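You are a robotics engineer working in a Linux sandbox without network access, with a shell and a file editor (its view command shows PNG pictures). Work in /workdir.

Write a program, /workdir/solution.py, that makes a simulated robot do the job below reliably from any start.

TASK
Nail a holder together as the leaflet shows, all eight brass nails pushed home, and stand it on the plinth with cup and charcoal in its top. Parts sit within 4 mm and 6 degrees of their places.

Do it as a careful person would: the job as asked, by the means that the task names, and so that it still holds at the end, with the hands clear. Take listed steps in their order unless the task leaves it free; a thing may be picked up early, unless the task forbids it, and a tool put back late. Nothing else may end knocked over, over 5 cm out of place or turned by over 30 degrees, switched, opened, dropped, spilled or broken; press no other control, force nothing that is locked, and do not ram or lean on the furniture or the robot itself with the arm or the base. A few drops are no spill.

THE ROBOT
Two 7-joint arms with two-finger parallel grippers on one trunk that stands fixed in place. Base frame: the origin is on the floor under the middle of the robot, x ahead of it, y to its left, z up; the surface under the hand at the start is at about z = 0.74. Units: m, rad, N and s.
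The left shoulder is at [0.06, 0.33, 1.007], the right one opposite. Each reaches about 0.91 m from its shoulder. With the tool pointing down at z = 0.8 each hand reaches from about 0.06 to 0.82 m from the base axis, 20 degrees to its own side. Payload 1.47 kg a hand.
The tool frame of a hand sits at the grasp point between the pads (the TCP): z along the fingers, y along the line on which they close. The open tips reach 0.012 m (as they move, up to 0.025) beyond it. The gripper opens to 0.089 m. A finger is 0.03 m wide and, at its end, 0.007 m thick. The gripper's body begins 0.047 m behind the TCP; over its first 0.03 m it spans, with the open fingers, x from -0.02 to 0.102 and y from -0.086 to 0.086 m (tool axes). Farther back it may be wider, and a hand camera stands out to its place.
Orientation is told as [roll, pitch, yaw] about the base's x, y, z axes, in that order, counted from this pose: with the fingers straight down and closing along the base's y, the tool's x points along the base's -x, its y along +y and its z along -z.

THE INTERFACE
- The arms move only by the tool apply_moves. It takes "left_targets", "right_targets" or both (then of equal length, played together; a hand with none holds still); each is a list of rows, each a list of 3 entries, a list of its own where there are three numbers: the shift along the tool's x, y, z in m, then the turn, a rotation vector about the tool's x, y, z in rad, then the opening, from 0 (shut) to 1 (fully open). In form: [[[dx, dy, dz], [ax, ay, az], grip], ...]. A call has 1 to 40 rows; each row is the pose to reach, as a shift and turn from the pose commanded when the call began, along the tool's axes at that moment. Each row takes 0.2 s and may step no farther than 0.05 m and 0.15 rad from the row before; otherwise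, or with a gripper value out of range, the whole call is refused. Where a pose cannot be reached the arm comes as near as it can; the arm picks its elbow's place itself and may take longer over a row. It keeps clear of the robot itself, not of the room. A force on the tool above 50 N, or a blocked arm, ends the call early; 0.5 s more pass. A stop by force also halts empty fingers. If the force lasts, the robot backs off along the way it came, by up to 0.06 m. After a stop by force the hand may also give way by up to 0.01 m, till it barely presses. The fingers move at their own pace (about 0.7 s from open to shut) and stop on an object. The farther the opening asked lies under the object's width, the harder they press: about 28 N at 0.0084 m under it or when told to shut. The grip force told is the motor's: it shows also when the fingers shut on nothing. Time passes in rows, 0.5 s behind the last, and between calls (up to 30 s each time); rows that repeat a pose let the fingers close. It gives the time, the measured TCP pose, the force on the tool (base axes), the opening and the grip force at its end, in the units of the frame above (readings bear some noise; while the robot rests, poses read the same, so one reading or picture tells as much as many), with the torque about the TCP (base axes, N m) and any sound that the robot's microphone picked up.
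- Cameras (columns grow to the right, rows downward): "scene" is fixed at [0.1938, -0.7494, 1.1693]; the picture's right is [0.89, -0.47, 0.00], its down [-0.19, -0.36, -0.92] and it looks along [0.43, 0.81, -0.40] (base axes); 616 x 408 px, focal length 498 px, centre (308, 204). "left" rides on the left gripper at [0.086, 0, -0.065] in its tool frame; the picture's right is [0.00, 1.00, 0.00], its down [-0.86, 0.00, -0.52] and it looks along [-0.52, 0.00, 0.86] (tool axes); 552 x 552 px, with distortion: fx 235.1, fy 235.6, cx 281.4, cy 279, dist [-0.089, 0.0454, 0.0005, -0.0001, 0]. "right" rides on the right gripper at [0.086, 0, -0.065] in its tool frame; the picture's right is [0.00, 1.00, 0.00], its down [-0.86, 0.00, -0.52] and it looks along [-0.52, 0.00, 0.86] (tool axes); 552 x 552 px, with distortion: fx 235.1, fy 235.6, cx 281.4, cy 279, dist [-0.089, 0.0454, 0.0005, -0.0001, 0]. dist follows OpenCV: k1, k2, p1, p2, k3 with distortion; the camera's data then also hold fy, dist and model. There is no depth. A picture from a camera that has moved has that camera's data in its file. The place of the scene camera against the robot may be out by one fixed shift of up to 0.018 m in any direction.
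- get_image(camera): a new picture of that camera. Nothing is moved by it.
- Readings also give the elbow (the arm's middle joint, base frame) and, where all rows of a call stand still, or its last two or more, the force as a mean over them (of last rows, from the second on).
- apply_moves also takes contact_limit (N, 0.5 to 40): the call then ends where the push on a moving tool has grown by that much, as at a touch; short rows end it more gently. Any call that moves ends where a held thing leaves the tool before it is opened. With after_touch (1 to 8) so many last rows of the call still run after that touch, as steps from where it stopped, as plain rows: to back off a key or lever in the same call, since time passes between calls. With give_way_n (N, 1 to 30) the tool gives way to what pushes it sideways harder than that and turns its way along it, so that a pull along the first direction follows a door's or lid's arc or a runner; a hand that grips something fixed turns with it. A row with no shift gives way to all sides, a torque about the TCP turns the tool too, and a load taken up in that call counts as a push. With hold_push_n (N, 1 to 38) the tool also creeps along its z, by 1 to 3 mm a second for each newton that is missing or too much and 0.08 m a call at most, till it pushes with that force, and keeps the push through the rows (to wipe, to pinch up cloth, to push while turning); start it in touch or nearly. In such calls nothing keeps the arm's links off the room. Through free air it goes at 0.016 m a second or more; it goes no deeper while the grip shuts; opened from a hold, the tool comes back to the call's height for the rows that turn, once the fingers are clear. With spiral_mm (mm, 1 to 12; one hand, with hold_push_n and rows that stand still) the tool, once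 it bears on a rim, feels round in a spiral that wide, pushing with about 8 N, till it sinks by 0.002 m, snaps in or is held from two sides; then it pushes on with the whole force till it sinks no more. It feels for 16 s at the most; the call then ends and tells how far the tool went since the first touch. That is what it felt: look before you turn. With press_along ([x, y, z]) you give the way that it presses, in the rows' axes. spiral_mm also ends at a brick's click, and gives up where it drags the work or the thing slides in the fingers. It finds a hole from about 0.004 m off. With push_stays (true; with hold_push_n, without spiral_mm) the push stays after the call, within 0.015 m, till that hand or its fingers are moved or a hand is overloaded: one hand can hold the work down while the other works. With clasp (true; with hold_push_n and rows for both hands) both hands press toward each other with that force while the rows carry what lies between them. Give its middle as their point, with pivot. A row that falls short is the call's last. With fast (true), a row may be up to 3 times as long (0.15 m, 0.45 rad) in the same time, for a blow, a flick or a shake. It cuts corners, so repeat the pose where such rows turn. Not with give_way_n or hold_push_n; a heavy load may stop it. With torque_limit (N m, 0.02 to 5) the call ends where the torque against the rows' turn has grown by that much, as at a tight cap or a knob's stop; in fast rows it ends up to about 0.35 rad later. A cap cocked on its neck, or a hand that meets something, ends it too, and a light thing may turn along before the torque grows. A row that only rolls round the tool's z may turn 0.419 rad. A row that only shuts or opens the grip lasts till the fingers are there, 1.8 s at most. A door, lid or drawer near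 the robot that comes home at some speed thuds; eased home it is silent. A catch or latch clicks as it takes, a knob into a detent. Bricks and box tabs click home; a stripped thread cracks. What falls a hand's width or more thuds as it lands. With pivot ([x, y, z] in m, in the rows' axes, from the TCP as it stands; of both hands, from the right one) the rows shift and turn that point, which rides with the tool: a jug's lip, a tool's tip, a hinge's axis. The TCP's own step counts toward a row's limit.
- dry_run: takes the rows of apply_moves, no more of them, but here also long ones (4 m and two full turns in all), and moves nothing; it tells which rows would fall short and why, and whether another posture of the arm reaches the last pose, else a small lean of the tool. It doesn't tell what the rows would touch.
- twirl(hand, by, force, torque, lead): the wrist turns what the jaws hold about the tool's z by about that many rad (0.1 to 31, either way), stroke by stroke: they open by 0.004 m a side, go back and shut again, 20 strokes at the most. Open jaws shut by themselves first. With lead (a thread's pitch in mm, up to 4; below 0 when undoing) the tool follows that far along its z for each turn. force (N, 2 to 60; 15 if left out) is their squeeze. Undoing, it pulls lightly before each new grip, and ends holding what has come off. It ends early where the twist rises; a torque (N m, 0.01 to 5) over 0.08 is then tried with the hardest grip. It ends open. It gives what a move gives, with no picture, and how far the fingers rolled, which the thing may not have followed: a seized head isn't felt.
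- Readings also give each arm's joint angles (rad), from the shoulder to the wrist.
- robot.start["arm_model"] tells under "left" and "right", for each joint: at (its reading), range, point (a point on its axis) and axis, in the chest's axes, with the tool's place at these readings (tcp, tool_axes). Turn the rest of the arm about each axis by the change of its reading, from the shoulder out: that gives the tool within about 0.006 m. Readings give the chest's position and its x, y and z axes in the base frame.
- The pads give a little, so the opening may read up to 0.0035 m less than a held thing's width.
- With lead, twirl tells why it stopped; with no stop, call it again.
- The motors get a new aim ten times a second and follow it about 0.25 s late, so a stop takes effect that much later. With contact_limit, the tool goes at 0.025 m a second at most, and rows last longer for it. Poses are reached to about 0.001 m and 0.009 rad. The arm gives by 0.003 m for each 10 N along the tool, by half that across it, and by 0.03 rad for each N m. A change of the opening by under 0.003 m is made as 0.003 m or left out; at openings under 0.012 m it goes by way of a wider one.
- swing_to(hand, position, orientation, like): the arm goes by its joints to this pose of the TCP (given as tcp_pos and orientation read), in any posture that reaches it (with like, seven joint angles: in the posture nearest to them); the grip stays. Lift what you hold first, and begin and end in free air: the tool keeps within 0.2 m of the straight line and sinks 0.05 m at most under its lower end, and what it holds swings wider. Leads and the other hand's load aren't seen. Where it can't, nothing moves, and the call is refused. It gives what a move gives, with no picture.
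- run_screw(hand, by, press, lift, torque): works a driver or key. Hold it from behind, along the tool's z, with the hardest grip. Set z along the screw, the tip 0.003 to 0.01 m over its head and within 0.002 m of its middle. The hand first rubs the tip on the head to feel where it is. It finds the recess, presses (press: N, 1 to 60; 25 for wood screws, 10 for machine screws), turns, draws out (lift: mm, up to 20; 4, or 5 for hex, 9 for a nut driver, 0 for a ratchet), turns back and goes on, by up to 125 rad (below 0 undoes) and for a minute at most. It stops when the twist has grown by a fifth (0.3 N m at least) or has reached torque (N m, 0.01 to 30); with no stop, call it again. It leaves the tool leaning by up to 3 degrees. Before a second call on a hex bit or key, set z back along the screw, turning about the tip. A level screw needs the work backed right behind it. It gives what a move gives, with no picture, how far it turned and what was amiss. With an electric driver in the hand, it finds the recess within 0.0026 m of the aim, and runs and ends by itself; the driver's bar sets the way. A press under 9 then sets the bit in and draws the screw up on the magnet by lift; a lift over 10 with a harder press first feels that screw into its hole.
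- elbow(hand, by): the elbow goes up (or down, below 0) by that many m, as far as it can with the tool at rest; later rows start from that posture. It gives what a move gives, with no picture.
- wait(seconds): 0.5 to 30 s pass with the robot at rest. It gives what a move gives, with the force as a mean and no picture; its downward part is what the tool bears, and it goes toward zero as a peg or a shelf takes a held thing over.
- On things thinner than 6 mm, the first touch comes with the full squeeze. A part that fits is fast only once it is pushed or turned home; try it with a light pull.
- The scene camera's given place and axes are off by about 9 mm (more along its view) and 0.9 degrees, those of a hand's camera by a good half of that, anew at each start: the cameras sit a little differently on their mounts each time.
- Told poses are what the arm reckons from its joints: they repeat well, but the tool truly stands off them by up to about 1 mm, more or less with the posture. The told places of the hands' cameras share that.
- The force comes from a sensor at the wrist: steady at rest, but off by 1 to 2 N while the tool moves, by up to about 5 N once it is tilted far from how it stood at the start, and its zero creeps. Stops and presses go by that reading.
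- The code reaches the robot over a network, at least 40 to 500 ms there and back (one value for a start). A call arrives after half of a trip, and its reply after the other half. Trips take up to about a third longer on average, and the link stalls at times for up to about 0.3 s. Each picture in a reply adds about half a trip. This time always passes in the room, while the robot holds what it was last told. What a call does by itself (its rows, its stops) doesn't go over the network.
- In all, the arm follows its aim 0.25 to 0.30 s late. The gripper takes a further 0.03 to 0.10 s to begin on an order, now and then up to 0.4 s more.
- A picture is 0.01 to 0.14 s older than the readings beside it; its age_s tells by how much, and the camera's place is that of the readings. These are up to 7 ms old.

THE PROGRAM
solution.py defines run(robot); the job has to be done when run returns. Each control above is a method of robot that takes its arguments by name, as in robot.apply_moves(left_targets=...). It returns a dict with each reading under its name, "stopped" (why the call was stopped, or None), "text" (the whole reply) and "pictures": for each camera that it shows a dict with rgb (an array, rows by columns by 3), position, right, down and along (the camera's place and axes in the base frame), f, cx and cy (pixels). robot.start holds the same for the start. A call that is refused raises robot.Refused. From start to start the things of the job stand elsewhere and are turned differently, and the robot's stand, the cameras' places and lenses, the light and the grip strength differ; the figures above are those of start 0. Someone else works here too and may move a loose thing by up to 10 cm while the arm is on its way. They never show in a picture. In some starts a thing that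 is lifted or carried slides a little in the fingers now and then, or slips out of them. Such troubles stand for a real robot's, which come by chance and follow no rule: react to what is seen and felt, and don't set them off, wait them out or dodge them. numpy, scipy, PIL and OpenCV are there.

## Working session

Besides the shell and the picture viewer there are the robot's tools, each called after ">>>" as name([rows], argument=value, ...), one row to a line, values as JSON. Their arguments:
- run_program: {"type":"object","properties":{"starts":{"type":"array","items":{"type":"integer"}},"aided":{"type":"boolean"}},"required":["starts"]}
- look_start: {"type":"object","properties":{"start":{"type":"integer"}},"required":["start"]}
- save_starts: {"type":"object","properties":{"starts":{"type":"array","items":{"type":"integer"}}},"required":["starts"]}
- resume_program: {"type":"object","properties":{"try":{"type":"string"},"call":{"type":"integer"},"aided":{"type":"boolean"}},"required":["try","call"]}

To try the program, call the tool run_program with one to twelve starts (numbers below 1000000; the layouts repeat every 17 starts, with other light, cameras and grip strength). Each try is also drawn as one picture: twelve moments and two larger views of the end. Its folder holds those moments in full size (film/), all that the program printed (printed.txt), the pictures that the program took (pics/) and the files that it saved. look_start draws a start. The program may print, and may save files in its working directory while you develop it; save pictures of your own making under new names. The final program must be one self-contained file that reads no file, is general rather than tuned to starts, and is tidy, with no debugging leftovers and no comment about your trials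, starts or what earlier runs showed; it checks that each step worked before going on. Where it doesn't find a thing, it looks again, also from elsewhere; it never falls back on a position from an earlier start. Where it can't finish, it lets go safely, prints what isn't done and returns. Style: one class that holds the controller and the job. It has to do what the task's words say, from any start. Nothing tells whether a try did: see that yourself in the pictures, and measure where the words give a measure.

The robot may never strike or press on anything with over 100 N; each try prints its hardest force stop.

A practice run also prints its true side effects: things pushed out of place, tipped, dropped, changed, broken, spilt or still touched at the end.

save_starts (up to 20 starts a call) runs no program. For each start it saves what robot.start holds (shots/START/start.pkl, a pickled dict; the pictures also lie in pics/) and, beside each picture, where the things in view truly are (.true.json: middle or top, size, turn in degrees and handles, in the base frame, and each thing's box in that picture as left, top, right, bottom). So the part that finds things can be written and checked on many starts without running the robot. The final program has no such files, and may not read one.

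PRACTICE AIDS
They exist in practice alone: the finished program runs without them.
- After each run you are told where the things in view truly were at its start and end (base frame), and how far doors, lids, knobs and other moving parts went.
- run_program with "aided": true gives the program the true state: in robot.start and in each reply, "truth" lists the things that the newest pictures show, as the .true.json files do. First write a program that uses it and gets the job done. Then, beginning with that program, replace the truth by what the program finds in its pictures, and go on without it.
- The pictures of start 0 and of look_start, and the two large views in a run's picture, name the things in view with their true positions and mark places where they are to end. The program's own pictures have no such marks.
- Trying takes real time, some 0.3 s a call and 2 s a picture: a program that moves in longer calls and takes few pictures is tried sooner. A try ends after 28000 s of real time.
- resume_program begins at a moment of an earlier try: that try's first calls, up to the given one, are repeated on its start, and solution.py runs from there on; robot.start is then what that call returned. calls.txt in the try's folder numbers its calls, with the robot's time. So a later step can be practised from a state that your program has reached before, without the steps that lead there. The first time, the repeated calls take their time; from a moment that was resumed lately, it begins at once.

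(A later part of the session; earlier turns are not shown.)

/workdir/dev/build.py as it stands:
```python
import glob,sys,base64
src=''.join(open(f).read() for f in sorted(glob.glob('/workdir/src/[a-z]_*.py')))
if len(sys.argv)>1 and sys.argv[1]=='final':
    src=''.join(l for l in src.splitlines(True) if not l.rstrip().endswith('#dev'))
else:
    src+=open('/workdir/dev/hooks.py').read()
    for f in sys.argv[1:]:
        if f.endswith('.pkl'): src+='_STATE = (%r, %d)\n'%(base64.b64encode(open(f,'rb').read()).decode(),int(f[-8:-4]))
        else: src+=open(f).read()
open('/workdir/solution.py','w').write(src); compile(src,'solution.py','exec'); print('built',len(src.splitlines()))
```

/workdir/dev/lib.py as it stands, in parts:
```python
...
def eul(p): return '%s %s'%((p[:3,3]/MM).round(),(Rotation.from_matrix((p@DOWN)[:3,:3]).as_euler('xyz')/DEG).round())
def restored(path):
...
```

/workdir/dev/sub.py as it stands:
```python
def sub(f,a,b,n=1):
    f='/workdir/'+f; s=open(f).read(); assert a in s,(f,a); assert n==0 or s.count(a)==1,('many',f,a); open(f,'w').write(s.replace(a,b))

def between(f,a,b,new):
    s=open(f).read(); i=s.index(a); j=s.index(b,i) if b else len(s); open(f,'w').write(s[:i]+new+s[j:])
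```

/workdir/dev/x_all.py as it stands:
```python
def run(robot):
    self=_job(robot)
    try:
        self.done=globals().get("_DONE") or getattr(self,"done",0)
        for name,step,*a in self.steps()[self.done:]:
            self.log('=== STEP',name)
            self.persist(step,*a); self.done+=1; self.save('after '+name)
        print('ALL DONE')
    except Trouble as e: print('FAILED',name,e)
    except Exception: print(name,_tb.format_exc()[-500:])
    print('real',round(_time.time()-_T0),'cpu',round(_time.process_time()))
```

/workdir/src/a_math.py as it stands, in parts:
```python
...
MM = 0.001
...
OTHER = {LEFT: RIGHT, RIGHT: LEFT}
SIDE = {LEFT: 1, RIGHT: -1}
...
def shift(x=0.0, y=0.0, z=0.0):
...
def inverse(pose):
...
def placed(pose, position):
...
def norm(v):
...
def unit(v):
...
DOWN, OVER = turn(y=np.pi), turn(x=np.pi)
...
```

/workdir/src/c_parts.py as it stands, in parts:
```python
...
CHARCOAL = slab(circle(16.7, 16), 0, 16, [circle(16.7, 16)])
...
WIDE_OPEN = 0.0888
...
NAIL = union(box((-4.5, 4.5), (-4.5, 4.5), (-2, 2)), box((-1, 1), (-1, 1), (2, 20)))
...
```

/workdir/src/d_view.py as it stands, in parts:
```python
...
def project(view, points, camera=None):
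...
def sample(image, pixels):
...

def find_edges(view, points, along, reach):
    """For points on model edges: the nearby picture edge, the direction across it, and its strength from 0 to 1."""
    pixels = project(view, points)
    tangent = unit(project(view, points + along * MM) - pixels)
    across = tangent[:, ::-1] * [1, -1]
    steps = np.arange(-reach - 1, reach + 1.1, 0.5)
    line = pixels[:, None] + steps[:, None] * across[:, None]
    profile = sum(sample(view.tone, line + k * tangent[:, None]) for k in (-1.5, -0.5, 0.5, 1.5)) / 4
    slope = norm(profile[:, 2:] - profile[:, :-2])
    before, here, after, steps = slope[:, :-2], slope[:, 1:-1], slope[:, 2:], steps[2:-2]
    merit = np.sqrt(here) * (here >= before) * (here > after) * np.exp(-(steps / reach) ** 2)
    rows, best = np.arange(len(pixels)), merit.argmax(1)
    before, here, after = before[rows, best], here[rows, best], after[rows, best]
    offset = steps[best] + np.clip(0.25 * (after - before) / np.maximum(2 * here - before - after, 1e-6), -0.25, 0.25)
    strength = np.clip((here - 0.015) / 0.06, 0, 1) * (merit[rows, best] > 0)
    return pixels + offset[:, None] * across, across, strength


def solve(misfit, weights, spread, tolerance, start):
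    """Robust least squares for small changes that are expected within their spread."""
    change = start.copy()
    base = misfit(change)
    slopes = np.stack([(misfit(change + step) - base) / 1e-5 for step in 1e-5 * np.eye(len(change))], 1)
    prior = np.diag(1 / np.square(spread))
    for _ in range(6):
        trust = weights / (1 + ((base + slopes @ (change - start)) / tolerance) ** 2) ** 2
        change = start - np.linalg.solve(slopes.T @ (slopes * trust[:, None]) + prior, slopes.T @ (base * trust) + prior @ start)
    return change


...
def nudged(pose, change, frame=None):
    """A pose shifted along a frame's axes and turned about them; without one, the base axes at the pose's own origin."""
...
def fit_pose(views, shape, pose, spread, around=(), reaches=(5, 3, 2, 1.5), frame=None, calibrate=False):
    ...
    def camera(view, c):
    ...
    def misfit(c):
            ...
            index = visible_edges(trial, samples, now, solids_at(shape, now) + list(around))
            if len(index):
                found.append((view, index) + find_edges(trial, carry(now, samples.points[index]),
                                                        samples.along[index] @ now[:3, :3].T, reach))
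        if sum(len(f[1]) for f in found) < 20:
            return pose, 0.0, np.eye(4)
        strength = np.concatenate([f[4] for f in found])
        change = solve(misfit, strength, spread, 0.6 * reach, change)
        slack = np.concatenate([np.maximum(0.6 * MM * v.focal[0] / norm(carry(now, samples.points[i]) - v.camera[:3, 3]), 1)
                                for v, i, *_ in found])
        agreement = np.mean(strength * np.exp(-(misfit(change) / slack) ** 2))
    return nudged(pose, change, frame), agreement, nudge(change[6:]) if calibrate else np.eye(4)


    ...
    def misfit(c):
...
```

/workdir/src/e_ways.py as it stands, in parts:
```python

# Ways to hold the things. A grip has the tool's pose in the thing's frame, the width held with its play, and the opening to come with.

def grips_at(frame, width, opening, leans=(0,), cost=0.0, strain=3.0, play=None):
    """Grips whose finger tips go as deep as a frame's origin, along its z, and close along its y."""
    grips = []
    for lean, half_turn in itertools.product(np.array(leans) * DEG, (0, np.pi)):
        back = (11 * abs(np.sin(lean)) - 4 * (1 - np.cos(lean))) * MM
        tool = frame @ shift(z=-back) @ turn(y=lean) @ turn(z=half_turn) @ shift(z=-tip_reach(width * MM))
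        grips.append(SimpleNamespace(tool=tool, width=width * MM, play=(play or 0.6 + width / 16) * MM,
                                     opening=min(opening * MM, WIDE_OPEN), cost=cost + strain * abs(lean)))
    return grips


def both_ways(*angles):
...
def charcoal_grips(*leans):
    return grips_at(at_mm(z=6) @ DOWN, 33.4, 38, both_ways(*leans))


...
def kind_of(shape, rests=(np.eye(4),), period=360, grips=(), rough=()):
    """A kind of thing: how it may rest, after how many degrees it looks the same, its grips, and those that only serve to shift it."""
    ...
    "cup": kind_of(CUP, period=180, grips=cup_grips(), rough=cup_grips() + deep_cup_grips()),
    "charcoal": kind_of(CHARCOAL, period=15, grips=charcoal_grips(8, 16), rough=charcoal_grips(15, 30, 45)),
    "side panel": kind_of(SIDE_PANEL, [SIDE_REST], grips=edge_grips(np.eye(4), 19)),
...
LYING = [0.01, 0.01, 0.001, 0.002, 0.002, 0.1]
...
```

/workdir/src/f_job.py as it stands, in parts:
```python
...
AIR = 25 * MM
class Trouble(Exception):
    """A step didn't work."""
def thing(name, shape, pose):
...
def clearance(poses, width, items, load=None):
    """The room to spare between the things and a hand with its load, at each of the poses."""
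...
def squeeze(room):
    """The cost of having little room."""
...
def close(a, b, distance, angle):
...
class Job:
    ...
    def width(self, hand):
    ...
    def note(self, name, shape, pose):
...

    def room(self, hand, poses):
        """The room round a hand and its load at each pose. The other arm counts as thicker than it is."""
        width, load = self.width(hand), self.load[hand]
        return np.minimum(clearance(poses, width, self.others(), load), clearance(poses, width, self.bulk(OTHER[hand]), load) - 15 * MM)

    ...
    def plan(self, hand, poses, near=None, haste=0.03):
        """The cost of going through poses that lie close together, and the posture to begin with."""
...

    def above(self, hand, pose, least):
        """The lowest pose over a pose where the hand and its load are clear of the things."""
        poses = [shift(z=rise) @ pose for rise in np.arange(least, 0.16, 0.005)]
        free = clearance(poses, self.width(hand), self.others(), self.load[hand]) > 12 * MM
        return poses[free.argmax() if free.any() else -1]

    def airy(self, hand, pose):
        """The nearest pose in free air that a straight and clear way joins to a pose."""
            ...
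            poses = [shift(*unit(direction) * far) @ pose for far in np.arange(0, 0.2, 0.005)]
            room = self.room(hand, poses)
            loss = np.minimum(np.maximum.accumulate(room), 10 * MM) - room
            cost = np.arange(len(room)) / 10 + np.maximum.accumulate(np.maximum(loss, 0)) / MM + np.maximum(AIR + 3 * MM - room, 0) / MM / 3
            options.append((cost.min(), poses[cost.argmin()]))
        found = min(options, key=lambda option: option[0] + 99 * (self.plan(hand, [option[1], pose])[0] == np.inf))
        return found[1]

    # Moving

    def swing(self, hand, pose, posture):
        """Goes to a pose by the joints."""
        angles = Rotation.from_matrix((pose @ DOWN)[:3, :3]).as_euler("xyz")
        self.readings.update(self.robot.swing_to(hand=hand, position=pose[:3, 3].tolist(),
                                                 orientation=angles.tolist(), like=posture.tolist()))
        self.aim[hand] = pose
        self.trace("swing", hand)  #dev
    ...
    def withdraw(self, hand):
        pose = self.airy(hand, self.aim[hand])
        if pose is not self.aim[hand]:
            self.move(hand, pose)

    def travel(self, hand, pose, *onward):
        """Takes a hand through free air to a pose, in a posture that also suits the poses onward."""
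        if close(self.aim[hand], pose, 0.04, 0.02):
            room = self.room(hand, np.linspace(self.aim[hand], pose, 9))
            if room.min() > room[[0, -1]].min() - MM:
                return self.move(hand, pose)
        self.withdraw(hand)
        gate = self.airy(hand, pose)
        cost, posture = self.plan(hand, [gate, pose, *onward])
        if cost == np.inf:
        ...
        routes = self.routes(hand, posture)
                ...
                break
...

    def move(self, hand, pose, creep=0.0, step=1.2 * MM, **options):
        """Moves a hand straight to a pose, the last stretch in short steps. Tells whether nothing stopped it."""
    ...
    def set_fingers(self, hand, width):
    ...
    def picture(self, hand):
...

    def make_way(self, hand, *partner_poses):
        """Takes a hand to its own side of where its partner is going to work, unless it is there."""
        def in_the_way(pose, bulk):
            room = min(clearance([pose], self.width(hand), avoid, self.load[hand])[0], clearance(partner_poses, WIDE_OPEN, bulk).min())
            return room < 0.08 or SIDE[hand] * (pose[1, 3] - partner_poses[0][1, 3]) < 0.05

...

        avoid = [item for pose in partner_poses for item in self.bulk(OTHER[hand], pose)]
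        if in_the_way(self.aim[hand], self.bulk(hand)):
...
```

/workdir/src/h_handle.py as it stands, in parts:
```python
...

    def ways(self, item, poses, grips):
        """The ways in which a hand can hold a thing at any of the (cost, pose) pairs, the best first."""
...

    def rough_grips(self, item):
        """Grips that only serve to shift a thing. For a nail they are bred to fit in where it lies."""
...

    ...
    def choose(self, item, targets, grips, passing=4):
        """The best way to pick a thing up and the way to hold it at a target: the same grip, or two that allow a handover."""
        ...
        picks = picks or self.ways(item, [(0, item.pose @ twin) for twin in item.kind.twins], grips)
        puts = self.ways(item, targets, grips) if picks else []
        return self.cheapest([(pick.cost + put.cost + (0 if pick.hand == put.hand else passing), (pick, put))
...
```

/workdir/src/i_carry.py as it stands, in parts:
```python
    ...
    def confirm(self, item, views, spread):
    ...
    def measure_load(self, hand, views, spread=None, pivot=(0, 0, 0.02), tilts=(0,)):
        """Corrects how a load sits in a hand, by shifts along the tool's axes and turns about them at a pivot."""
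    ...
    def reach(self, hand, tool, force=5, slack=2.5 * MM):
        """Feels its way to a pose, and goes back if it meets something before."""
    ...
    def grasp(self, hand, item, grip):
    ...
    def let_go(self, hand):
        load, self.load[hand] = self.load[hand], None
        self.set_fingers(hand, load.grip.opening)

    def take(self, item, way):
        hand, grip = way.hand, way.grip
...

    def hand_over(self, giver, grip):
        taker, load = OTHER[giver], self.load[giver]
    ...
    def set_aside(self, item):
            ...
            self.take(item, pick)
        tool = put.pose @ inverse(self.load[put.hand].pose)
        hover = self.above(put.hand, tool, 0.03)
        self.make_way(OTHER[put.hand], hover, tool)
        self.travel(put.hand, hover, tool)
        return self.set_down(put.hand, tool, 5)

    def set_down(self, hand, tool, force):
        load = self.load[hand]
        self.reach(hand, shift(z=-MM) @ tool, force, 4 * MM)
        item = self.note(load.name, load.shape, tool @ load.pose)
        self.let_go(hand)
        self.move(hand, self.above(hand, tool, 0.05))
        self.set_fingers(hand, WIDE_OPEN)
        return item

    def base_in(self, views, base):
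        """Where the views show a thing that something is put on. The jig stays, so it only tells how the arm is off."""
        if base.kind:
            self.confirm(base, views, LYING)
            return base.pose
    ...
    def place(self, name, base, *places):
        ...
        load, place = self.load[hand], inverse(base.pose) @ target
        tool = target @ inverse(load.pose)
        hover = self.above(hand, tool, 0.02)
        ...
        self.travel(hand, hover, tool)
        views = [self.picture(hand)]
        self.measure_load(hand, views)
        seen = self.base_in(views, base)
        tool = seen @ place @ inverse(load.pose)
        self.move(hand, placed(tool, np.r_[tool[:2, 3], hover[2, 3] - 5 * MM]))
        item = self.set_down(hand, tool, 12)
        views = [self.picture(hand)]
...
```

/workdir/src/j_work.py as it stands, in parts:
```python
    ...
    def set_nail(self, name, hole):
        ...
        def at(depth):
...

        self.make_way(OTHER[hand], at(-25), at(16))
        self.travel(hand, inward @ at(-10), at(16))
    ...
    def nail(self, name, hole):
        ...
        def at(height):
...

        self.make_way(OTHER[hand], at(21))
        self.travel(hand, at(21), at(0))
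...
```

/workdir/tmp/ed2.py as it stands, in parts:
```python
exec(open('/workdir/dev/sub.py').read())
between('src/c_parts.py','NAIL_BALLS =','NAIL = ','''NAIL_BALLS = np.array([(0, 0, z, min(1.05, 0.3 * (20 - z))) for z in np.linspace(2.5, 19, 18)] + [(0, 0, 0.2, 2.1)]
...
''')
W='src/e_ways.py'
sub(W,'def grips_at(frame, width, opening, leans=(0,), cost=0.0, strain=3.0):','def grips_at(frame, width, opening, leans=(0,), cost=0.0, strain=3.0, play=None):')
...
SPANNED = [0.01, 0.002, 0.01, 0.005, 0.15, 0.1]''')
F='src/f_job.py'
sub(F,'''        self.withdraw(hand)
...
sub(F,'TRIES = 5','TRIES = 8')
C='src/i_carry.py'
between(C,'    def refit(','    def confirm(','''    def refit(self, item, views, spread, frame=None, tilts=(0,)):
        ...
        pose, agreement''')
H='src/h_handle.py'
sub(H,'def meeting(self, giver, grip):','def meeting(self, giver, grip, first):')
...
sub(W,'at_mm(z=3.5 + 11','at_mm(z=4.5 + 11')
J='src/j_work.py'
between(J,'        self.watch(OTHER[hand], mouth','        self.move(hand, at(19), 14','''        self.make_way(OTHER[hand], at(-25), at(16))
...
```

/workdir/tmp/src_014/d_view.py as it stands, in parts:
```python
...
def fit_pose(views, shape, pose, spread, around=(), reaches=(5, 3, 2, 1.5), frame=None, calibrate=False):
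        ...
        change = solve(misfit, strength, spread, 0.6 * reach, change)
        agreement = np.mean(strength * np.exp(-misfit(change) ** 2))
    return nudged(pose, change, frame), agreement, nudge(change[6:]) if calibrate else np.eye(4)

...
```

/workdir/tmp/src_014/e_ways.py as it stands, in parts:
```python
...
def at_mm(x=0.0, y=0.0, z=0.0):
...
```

View /workdir/tmp/m.png

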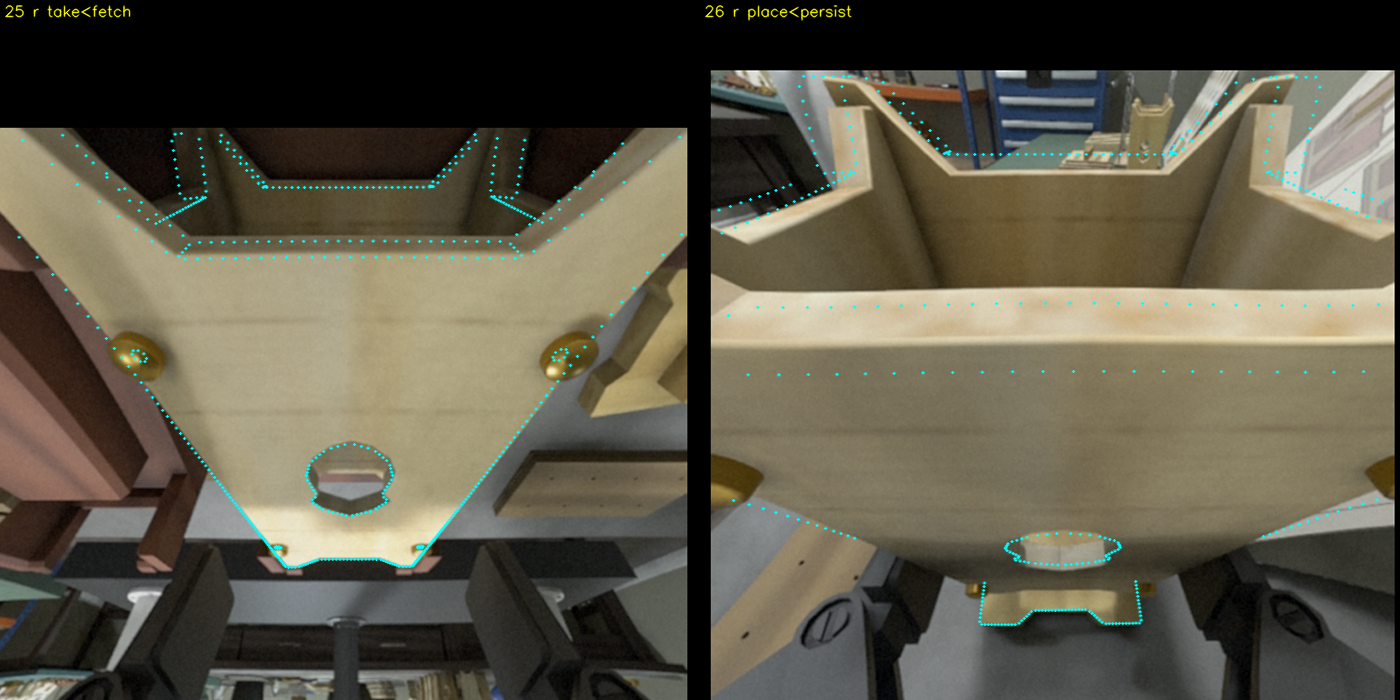

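```bash
cd /workdir && cat > tmp/ed3.py <<'EOF'
exec(open('/workdir/dev/sub.py').read())
V='src/d_view.py'
between(V,'def find_edges(','def solve(','''def find_edges(view, points, along, reach):
    """For points on model edges: the nearby picture edge, the measure across it, and its strength from 0 to 1.

    The unit of length is a pixel or, close by, 0.6 mm.
    """
    pixels = project(view, points)
    scale = np.maximum(0.6 * MM * view.focal[0] / norm(points - view.camera[:3, 3]), 1)[:, None]
    tangent = unit(project(view, points + along * MM) - pixels) * scale
    across = tangent[:, ::-1] * [1, -1]
    steps = np.arange(-reach - 1, reach + 1.1, 0.5)
    line = pixels[:, None] + steps[:, None] * across[:, None]
    profile = sum(sample(view.tone, line + k * tangent[:, None]) for k in (-1.5, -0.5, 0.5, 1.5)) / 4
    slope = norm(profile[:, 2:] - profile[:, :-2])
    before, here, after, steps = slope[:, :-2], slope[:, 1:-1], slope[:, 2:], steps[2:-2]
    merit = np.sqrt(here) * (here >= before) * (here > after) * np.exp(-(steps / reach) ** 2)
    rows, best = np.arange(len(pixels)), merit.argmax(1)
    before, here, after = before[rows, best], here[rows, best], after[rows, best]
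    offset = steps[best] + np.clip(0.25 * (after - before) / np.maximum(2 * here - before - after, 1e-6), -0.25, 0.25)
    strength = np.clip((here - 0.015) / 0.06, 0, 1) * (merit[rows, best] > 0)
    return pixels + offset[:, None] * across, across / scale ** 2, strength


''')
between(V,'        slack = np.concatenate','    return nudged(pose, change, frame), agreement','''        agreement = np.mean(strength * np.exp(-misfit(change) ** 2))
''')
F='src/f_job.py'
sub(F,'''    def room(self, hand, poses):''','''    def room(self, hand, poses, width=None):''')
sub(F,'width, load = self.width(hand), self.load[hand]','width, load = width or self.width(hand), self.load[hand]')
between(F,'    def above(','    # Moving','''    def clear_of(self, hand, pose, wanted=AIR, least=0.0, opening=None):
        """The nearest pose with the room wanted that a straight way joins to a pose. The fingers may have another opening on that way."""
        if not least and self.room(hand, [pose])[0] > wanted:
            return pose
        up, back, home = np.array([0, 0, 1]), -pose[:3, 2], unit(self.arm[hand].point[0] - pose[:3, 3])
        distances, options = np.arange(0, 0.2, 0.005), []
        for direction in (up, back) if least else (up, back, up + back, up + home, back + home, home, up + (0, SIDE[hand], 0)):
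            poses = [shift(*unit(direction) * far) @ pose for far in distances]
            room = self.room(hand, poses)
            passage = self.room(hand, poses, opening) if opening else room
            loss = np.maximum.accumulate(np.minimum(np.maximum.accumulate(passage), 10 * MM) - passage).clip(0)
            cost = 20 * distances + (loss + (wanted + 3 * MM - room).clip(0) / 3 + (least - distances).clip(0)) / MM + 0.7 * bool(options)
            options.append((cost.min(), poses[cost.argmin()]))
        return min(options, key=lambda option: option[0] + 9 * (self.plan(hand, [option[1], pose])[0] == np.inf))[1]

''')
sub(F,'self.airy(hand, self.aim[hand])','self.clear_of(hand, self.aim[hand])')
sub(F,'self.airy(hand, pose)','self.clear_of(hand, pose)')
sub(F,'''    def make_way(self, hand, *partner_poses):''','''    def make_way(self, hand, work):''')
sub(F,'partner_poses[0][1, 3]','work[1, 3]')
sub(F,'''        avoid = [item for pose in partner_poses''','''        partner_poses = work, shift(z=0.08) @ work
        avoid = [item for pose in partner_poses''')
C='src/i_carry.py'
between(C,'    def take(','    def hand_over(','''    def hover(self, hand, tool, least, opening=None):
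        """Takes a hand close to a pose, with a straight way left. Gives the shift from that pose."""
        self.make_way(OTHER[hand], tool)
        pose = self.clear_of(hand, tool, 10 * MM, least, opening)
        self.travel(hand, pose, tool)
        return pose @ inverse(tool)

    def take(self, item, way):
        hand, grip = way.hand, way.grip
        item.pose = way.pose
        self.set_fingers(hand, WIDE_OPEN)
        offset = self.hover(hand, item.pose @ grip.tool, 0.04, grip.opening)
        self.confirm(item, [self.picture(hand)], LYING)
        tool = item.pose @ grip.tool
        self.opening[hand] = grip.opening
        self.move(hand, offset @ tool)
        if item.shape is NAIL:
            self.reach(hand, shift(z=-3 * MM) @ tool, 3, 5 * MM)
        else:
            self.reach(hand, tool)
        self.grasp(hand, item, grip)
        del self.things[item.name]
        self.move(hand, self.clear_of(hand, tool, 10 * MM, 0.04), contact_limit=15)

''')
between(C,'        tool = put.pose @ inverse(self.load[put.hand].pose)','    def base_in(','''        tool = put.pose @ inverse(self.load[put.hand].pose)
        self.hover(put.hand, tool, 0.03)
        return self.set_down(put.hand, tool, 25 * MM)

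    def set_down(self, hand, tool, slack):
        """Lowers a load till it bears on something near a pose, and lets it go there."""
        load, start = self.load[hand], self.aim[hand]
        touched = not self.move(hand, shift(z=-slack - 4 * MM) @ tool, 2 * slack + 6 * MM, contact_limit=10 if load.size > 0.07 else 4)
        if not touched or not close(self.aim[hand], tool, slack, 0.1):
            self.move(hand, start)
            raise Trouble(f"the {load.name} doesn't come to rest where it should")
        item = self.note(load.name, load.shape, self.aim[hand] @ load.pose)
        self.let_go(hand)
        self.move(hand, self.clear_of(hand, self.aim[hand], AIR, 0.05), contact_limit=10)
        if self.room(hand, [self.aim[hand]], WIDE_OPEN)[0] > 5 * MM:
            self.set_fingers(hand, WIDE_OPEN)
        return item

''')
between(C,'        tool = target @ inverse(load.pose)','        views = [self.picture(hand)]\n        self.measure_load(hand, views)','''        offset = self.hover(hand, target @ inverse(load.pose), 0.02)
''')
sub(C,'self.move(hand, placed(tool, np.r_[tool[:2, 3], hover[2, 3] - 5 * MM]))','self.move(hand, shift(z=-5 * MM) @ offset @ tool)')
sub(C,'self.set_down(hand, tool, 12)','self.set_down(hand, tool, 3.5 * MM)')
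J='src/j_work.py'
sub(J,'self.make_way(OTHER[hand], at(-25), at(16))','self.make_way(OTHER[hand], at(16))')
sub(J,'self.make_way(OTHER[hand], at(21))','self.make_way(OTHER[hand], at(0))')
EOF
python3 tmp/ed3.py && grep -n "above(" src/*.py; python3 dev/t_held.py '014_start[79]' | cut -c1-150; python3 dev/build.py dev/x_all.py runs/015_start9/state0423.pkl; head -5 runs/015_start9/calls.txt; tail -2 runs/015_start9/calls.txt
```

```text
014_start7 014 side 0.78  | 0.76 [ 0.4 0.4 -2.7][ 0. -1.3 -0. ] | 0.71 [-3.7 0.2 -1.8] | 0.65 [ 3.1 0.4 -2.4] | 0.76 [ 0.3 0.4 -3.4]
014_start7 019 side 0.74  | 0.93 [ 0.5 -0.2 0.7][ 0. -0.3 0. ] | 0.93 [ 0.5 -0.2 0.7] | 0.70 [ 5.4 -0.6 2.9] | 0.93 [ 0.5 -0.2 0.7]
014_start7 024 keyh 0.73  | 0.90 [0.2 0.3 0.3][-0.  0.2 -0.1] | 0.90 [0.2 0.3 0.3] | 0.62 [2.2 0.3 1.1] | 0.90 [0.2 0.3 0.3]
014_start9 014 side 0.78  | 0.91 [ 1.1 -0.1 0.9][-0. -0.4 0. ] | 0.78 [-3.3 -0.3 -3.1] | 0.71 [3.1 0.1 1.4] | 0.90 [ 1.1 -0.1 0.9]
014_start9 019 side 0.74  | 0.88 [ 0.7 -0.1 0.3][ 0. -0.3 0.1] | 0.78 [-3.8 0.3 -3.9] | 0.83 [ 1.9 -0.2 -0.3] | 0.88 [ 0.7 -0.1 0.3]
014_start9 024 keyh 0.78  | 0.91 [ 0.2 0.1 -0.4][ 0.  0.3 -0.1] | 0.91 [ 0.2 0.1 -0.4] | 0.91 [ 0.2 0.1 -0.4] | 0.91 [ 0.2 0.1 -0.4]
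014_start9 055 trou 0.74  | 0.68 [ 0.3 -0.6 -0.2][ 0.1 -0.4 -0.4] | 0.68 [ 0.2 -0.6 -0.2] | 0.68 [ 0.4 -0.6 -0.2] | 0.40 [-0.5 -0.6 -5.1]
014_start9 057 trou 0.73  | 0.66 [ 0. -0.6 -0.4][ 0.1 -0.5 -0.3] | 0.66 [ 0. -0.7 -0.4] | 0.66 [ 0.1 -0.6 -0.4] | 0.42 [-0.4 -0.7 -5.2]
014_start9 059 trou 0.73  | 0.66 [-0.1 -0.6 -0.6][ 0. -0.5 -0.2] | 0.66 [-0.1 -0.6 -0.6] | 0.65 [-0. -0.6 -0.6] | 0.42 [-0.3 -0.9 -5.5]
014_start9 061 trou 0.73  | 0.64 [-0.1 -0.6 -0.7][ 0. -0.5 -0.2] | 0.64 [-0.1 -0.6 -0.7] | 0.64 [-0.1 -0.6 -0.6] | 0.41 [-0.4 -0.8 -5.4]
014_start9 063 trou 0.73  | 0.64 [-0. -0.7 -0.8][ 0. -0.5 -0.3] | 0.63 [-0. -0.7 -0.8] | 0.63 [ 0. -0.7 -0.7] | 0.41 [-0.3 -0.9 -5.6]
built 1761
1 0.1 s get_image
2 3.4 s swing_to
3 3.6 s get_image
4 7.8 s swing_to
5 8.0 s get_image
654 1341.8 s swing_to
655 1342.0 s get_image
```

```bash
cd /workdir && echo 'TRIES=3' > tmp/tries.py && python3 dev/build.py dev/x_all.py tmp/tries.py runs/015_start9/state0423.pkl
```

```text
built 1762
```

>>> resume_program(try="015_start9", call=423, aided=true)

```text
start 9: the program ran to its end; ended at 1481 s after 153 calls; force stops 0; side effects: none; picture: runs/016_start9/film.png
truly, at the start (base frame, m): small plinth middle [0.553, -0.188, 0.76], turned -77.0 degrees; drilled side panel middle [0.414, 0.326, 0.78], turned -104.0 degrees; drilled side panel middle [0.367, 0.338, 0.78], turned -104.0 degrees; drilled keyhole panel middle [0.558, 0.344, 0.764], turned 170.0 degrees; drilled keyhole panel middle [0.58, 0.467, 0.764], turned 170.0 degrees; tin cup middle [0.642, -0.362, 0.76], turned 169.0 degrees; charcoal tablet middle [0.455, -0.393, 0.748], turned 168.0 degrees; brass dome nail middle [0.387, 0.049, 0.744], turned 7.0 degrees; brass dome nail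 middle [0.411, -0.363, 0.744], turned 56.0 degrees; brass dome nail middle [0.351, 0.01, 0.744], turned -23.0 degrees; brass dome nail middle [0.353, -0.35, 0.744], turned 29.0 degrees; brass dome nail middle [0.342, -0.306, 0.744], turned -82.0 degrees; brass dome nail middle [0.39, -0.083, 0.744], turned -47.0 degrees; nail block middle [0.412, -0.22, 0.746], turned -90.0 degrees; leaflet middle [0.746, 0.04, 0.873], turned -90.0 degrees; slotted block middle [0.39, 0.332, 0.754], turned -104.0 degrees
truly, at the end (base frame, m): small plinth middle [0.553, -0.188, 0.76], turned -77.0 degrees; drilled side panel middle [0.591, -0.18, 0.835], turned -167.0 degrees; drilled side panel middle [0.518, -0.196, 0.835], turned 13.0 degrees; drilled keyhole panel middle [0.561, -0.219, 0.836], turned 103.0 degrees; drilled keyhole panel middle [0.547, -0.156, 0.836], turned -77.0 degrees; tin cup middle [0.556, -0.187, 0.884], turned -77.0 degrees; charcoal tablet middle [0.361, -0.08, 0.748], turned -11.0 degrees; brass dome nail middle [0.516, -0.169, 0.785], turned -169.0 degrees; brass dome nail middle [0.588, -0.147, 0.885], turned -166.0 degrees; brass dome nail middle [0.521, -0.229, 0.885], turned -167.0 degrees; brass dome nail middle [0.507, -0.165, 0.885], turned 13.0 degrees; brass dome nail middle [0.581, -0.155, 0.785], turned 13.0 degrees; brass dome nail middle [0.592, -0.206, 0.785], turned -167.0 degrees; nail block middle [0.412, -0.22, 0.746], turned -90.0 degrees; slotted block middle [0.39, 0.332, 0.754], turned -104.0 degrees; panel rest middle [0.569, 0.403, 0.75], turned -100.0 degrees
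FAILED lay the charcoal in the cup there is no way to hold the charcoal
real 1228 cpu 260
```

```bash
cd /workdir; dev/L 016_start9 436 470 150 | grep -v "pic\|STATE"
```

```text
#436 946s move r <[559.2 -213.4 855.3] [0.3 69.9 -77.1]> e [0.3 -0.3 -0.2] F [0 -0.4 -2.1] w 82 27.4
#437 946s refit holder 0.6127 <[553.1 -187.4 873.2] [1.7 -86.6 100.6]> by [-2.4553 -0.2628 1.4565] [-0.2486 -3.2814 0.3107] 24
#437 946s refit plinth 0.8346 <[553.7 -187.8 739.7] [-0 -0 102.3]> by [0.5175 -0.2077 0.0028] [-0 0.0002 -0.4458] 7
#438 950s move r <[560.3 -213.2 852.3] [1.2 73.6 -76.1]> e [0.7 -0.5 0.5] F [0 -0.6 -2.3] w 82 28.2
#439 954s move r <[560 -212.6 815.8] [1.5 73.6 -75.9]> e [0.4 0.1 6.5] F [0.1 -0.5 -0.5] w 82 27.8 stopped in row 12 (right hand): CONTACT
#440 955s move r <[560.1 -212.6 815.8] [-0.1 73.4 -77.4]> e [0.5 0.1 -0] F [-0.1 -0.6 -0.2] w 88.8 0.1
#441 959s move r <[577.2 -292.7 840.4] [-0.1 73.3 -77.5]> e [-0.2 -0.6 0.2] F [0 -0.7 -0.4] w 88.8 0.1
#442 959s refit plinth 0.7197 <[553.4 -187 739.3] [0.1 -0.2 102.6]> by [-0.2326 0.718 -0.4327] [0.1699 0.0935 0.2222] 10
#442 959s sits holder 0.6464 <[-0.5 -0.7 -0.2] [0.1 0.5 0.1]>
#442 959s === STEP hang the cup in the holder
#442 959s fetch cup right 0.0191 right 0.5869 <[554.2 -186.6 907.9] [0.3 0 -167.3]>
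#443 965s swing r <[540.3 -326.8 900.2] [-31.1 -16.9 -177.5]> e [-0 0.7 -0.7] F [0.1 -0.5 -0.6] w 88.8 0.1 q [-0.2 0.4 -0 1.7 0.5 1.4 -0.3]
#444 968s swing r <[641.6 -362.4 825.6] [-0.1 0.2 78.6]> e [0 -0 0.1] F [-0.1 0 0] w 88.8 0 q [0.1 0.5 -0.2 1.7 0.1 0.9 1.6]
#445 968s refit cup 0.7979 <[641.6 -361.8 739.3] [0.1 0.1 169]> by [0.0074 0.6333 -0.3453] [-0.0699 -0.072 0.3579] 6
#446 970s move r <[641.5 -362.5 825.6] [-0.1 0.2 78.7]> e [-0 -0.8 0.5] F [0.1 -0.4 -0.1] w 88.8 0
#447 973s move r <[641.7 -361.8 785] [-0.1 0.2 78.7]> e [0.2 -0.1 -0.1] F [0 -0.4 0.1] w 88.8 0
#448 974s move r <[641.8 -361.8 785.4] [-0.1 0.2 79.2]> e [0.3 -0.1 0.3] F [0.1 -0.3 0.3] w 83.6 27.9
#449 977s move r <[641.6 -361.6 825.5] [-0.2 0.2 79.2]> e [0.1 0.1 0.4] F [0 -0.4 -0.9] w 83.6 28.2
#450 980s swing r <[571.7 -267.6 1032.1] [-0.4 -0.6 135.8]> e [-0.2 0.4 0.2] F [0.1 -0.5 -0.4] w 83.6 28.2 q [0.3 0.1 -0.2 1.7 0 1.3 0.9]
#451 982s swing r <[554.3 -186.4 992.4] [0.3 -0 -167.4]> e [0.1 0.2 -0.8] F [-0.1 -0.6 -0.6] w 83.6 27.6 q [0.3 0.1 -0 1.8 -0 1.2 0.1]
#452 983s move r <[554.4 -186.8 973.3] [0.3 0.1 -167.6]> e [0.2 -0.2 0.1] F [-0.2 -0.5 -0.5] w 83.6 27.6
#453 983s refit cup 0.8509 <[552.4 -187.5 927] [-0.7 -0.3 -77.7]> by [-2.1836 0.0337 0.2096] [-0.0012 -0.8025 0.0939] 3
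#453 983s refit holder 0.6505 <[553.9 -188.3 836.3] [-1.6 -89.7 104.2]> by [-0.3531 -1.3274 0.9262] [-0.0484 -0.0031 -0.0496] 13
#454 986s move r <[554.9 -187.4 970] [0.5 0.8 -167.6]> e [-0.5 0.1 0.7] F [0 -0.4 -0.6] w 83.6 28.2
#455 991s move r <[555.7 -187.5 910.2] [0.4 0.7 -167.6]> e [0.3 -0 8.4] F [-0.2 -0.5 0.5] w 83.6 28.1 stopped in row 11 (right hand): CONTACT
#456 992s move r <[555.6 -187.5 910.2] [0.5 0.7 -167.6]> e [0.2 -0 -0] F [-0.1 -0.4 0] w 88.8 0.1
#457 995s move r <[555.3 -187.8 959.6] [0.5 0.7 -167.6]> e [-0.1 -0.3 -0.6] F [-0.1 -0.4 -0.4] w 88.8 0
#458 995s refit holder 0.7234 <[554.3 -188.3 836.1] [-4.2 -89.7 106.8]> by [0.411 0.0192 -0.1326] [0.0066 -0.0132 0.0452] 9
#458 995s sits cup 0.7181 <[-0.3 0.5 -0.4] [0.1 0 -0]>
#458 995s === STEP lay the charcoal in the cup
#458 995s aside charcoal right 0.1446 1.0279 <[363.6 -79.8 740] [0 0 180]>
#459 1023s swing r <[486.9 -304.2 1000.6] [-0.4 0.5 130.2]> e [-0.5 0.3 0.5] F [-0.3 -0.4 -0.2] w 88.8 0 q [0 -0.2 0 2.1 0 1.2 0.9]
#460 1025s swing r <[455.2 -394.1 810.1] [-0.1 -0.1 67.8]> e [-0.1 -0.5 -0.4] F [0.1 -0.2 -0.2] w 88.8 0.2 q [-0.1 0.1 -0.1 2.5 0 0.6 1.8]
#461 1025s refit charcoal 0.7459 <[455.6 -392.7 739.1] [-0 -0.1 70.5]> by [0.3609 0.8925 -0.7654] [0.0412 -0.0621 2.5101] 9
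#462 1027s move r <[455.6 -392.6 809.6] [-0.2 -0.1 70.5]> e [-0 0.1 -0.1] F [0.1 -0.5 -0.3] w 38 0.1
#463 1030s move r <[455.5 -393.1 769.2] [-0.2 -0.1 70.5]> e [-0.1 -0.4 -0.5] F [0 -0.3 -0.3] w 38 0
#464 1031s move r <[455.5 -393.1 769.3] [-0.2 -0.1 70.5]> e [-0.1 -0.4 -0.4] F [-0.1 -0.3 -0.2] w 32.8 24.1
#465 1034s move r <[455.4 -392.6 809.6] [-0.2 -0.1 70.5]> e [-0.2 0.1 -0.1] F [0 -0.4 -0.7] w 32.8 24.3
#466 1038s swing r <[271.1 -155.7 920.1] [0.2 -0.1 -179.9]> e [-0.3 0.3 -0.1] F [0.2 -0.4 -0.5] w 32.8 23.9 q [0.7 -0.7 0 2.7 0 1.1 0.7]
#467 1039s swing r <[364.3 -79.6 799.8] [0 -0.1 180]> e [0.3 0.2 -0.4] F [-0.1 -0.4 -0.5] w 32.8 24.6 q [0.6 0.1 0 2.5 -0 0.6 0.7]
#468 1044s move r <[364 -79.8 769.2] [0 -0.1 180]> e [0 0 28] F [0.1 -0.4 0.1] w 32.8 24.2 stopped in row 23 (right hand): CONTACT
#469 1046s move r <[364 -79.8 769.2] [0.1 -0.1 180]> e [0 0 0] F [0 -0.3 -0.2] w 37.6 0
#470 1049s move r <[363.4 -79.9 819.6] [0 -0.1 180]> e [-0.6 -0.1 0.4] F [-0.1 -0.3 -0.3] w 37.6 0.1
```

View /workdir/runs/016_start9/film.png

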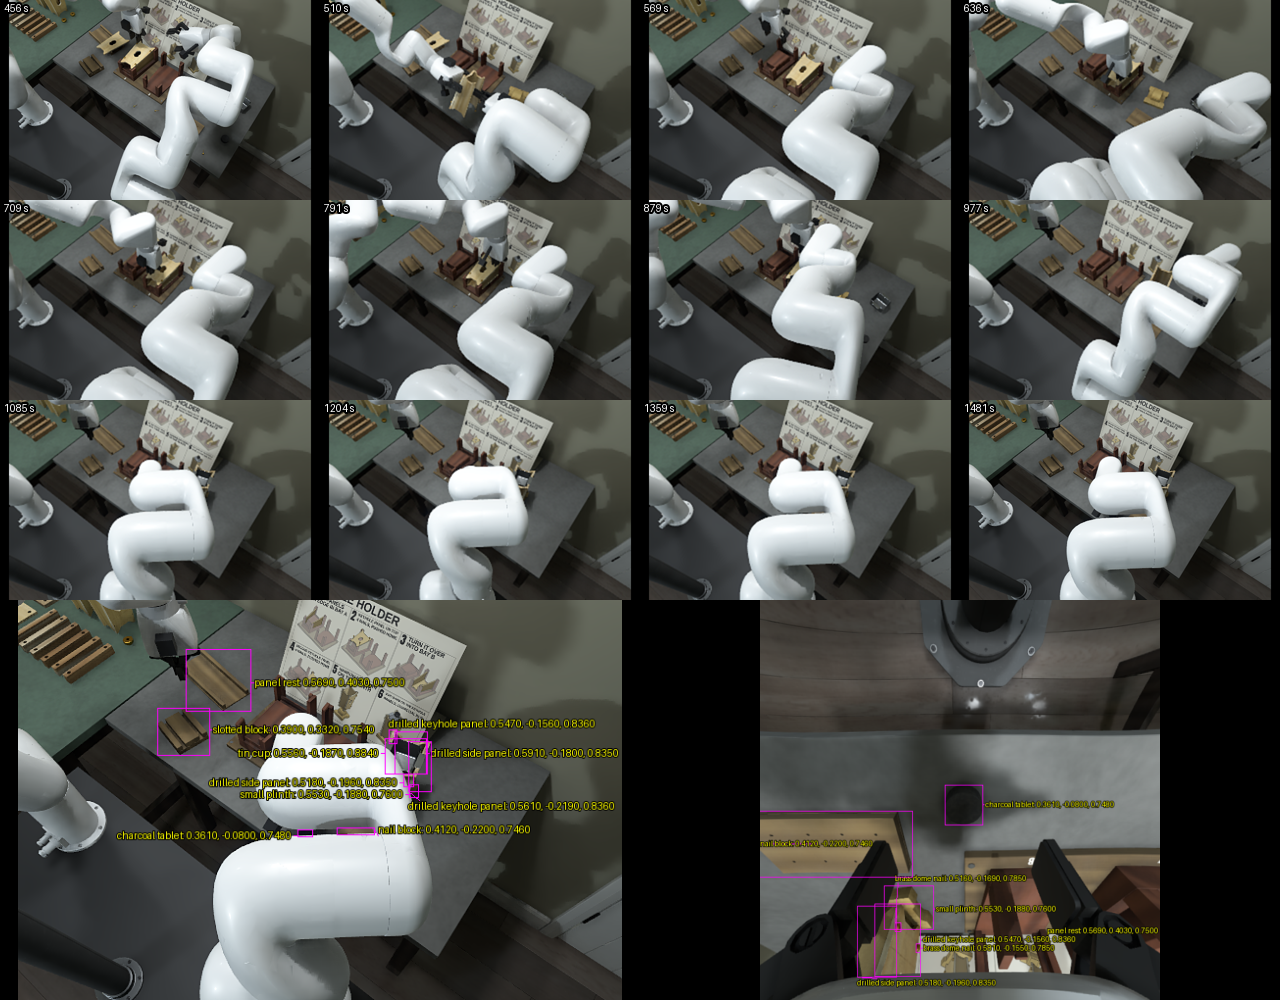

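```bash
cd /workdir && cat > tmp/ed4.py <<'EOF'
exec(open('/workdir/dev/sub.py').read())
W='src/e_ways.py'
sub(W,'strain=3.0, play=None):','strain=3.0, play=None, release=None):')
sub(W,"the width held with its play, and the opening to come with.","the width held with its play,\n# and the openings to come and to leave with.")
sub(W,'''opening=min(opening * MM, WIDE_OPEN), cost=cost + strain * abs(lean)))''','''opening=min(opening * MM, WIDE_OPEN), release=min((release or opening) * MM, WIDE_OPEN),
                                     cost=cost + strain * abs(lean)))''')
sub(W,'grips_at(at_mm(z=6) @ DOWN, 33.4, 38, both_ways(*leans))','grips_at(at_mm(z=8) @ DOWN, 33, 44, both_ways(*leans), release=36)')
sub(W,'kind_of(CHARCOAL, period=15, grips=charcoal_grips(8, 16)','kind_of(CHARCOAL, period=20, grips=charcoal_grips(8)')
H='src/h_handle.py'
between(H,'    def ways(','    def rough_grips(','''    def ways(self, item, poses, grips, putting=False):
        """The ways in which a hand can hold a thing at any of the (cost, pose) pairs, the best first."""
        ways, others = [], self.others(item.name, "table")
        for grip in grips:
            tools, opening = [pose @ grip.tool for _, pose in poses], grip.release if putting else grip.opening
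            possible = clearance(tools, opening, [self.things["table"]]) > -MM
            if not possible.any() or clearance([grip.tool], opening, [thing("", item.shape, np.eye(4))])[0] < -MM:
                continue
            for (cost, pose), tool, room in itertools.compress(zip(poses, tools, clearance(tools, opening, others)), possible):
                for hand in OTHER if room > 0 else ():
                    crossing = 7 * max(-SIDE[hand] * tool[1, 3] - 0.05, 0)
                    total = cost + grip.cost + squeeze(room) + crossing + self.plan(hand, [shift(z=0.07) @ tool, tool], haste=0)[0]
                    if total < np.inf:
                        ways.append(SimpleNamespace(cost=total, hand=hand, grip=grip, pose=pose))
        return sorted(ways, key=lambda way: way.cost)

''')
sub(H,'self.ways(item, targets, grips) if picks','self.ways(item, targets, grips, True) if picks')
sub('src/i_carry.py','self.set_fingers(hand, load.grip.opening)','self.set_fingers(hand, load.grip.release)')
EOF
python3 tmp/ed4.py && cat > tmp/t.py <<'EOF'
exec(open('/workdir/dev/lib.py').read())
self=restored('/workdir/runs/016_start9/state0458.pkl')
item=self.things['charcoal']; cup=self.things['cup']
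t=time.time()
for w in self.ways(item,[(0,cup.pose@shift(z=MM))],item.kind.grips,True): print(w.hand,w.cost,eul(w.pose@w.grip.tool),clearance([w.pose@w.grip.tool],0.036,[cup]))
print(self.choose(item,[(0,cup.pose@shift(z=MM))],item.kind.grips) is not None,time.time()-t)
EOF
python3 tmp/t.py; echo 'TRIES=4' > tmp/tries.py; python3 dev/build.py dev/x_all.py tmp/tries.py
```

```text
right 5.291676343059503 [ 555. -188.  896.] [  0.  -0. -77.] [0.0005205]
right 5.29275067430797 [ 555. -188.  896.] [ -0.   0. 103.] [0.0005205]
right 5.657880677838076 [ 554. -184.  897.] [ -0.   8. 103.] [0.00053774]
right 5.658041449362994 [ 555. -191.  897.] [ -0.  -8. 103.] [0.00053774]
right 5.6585963821248395 [ 555. -191.  897.] [  0.   8. -77.] [0.00053774]
right 5.659311178637058 [ 554. -184.  897.] [  0.  -8. -77.] [0.00053774]
left 7.012849841420787 [ 554. -184.  897.] [  0.  -8. -77.] [0.00053774]
left 7.018214755324967 [ 554. -184.  897.] [ -0.   8. 103.] [0.00053774]
True 1.8360304832458496
built 1763
```

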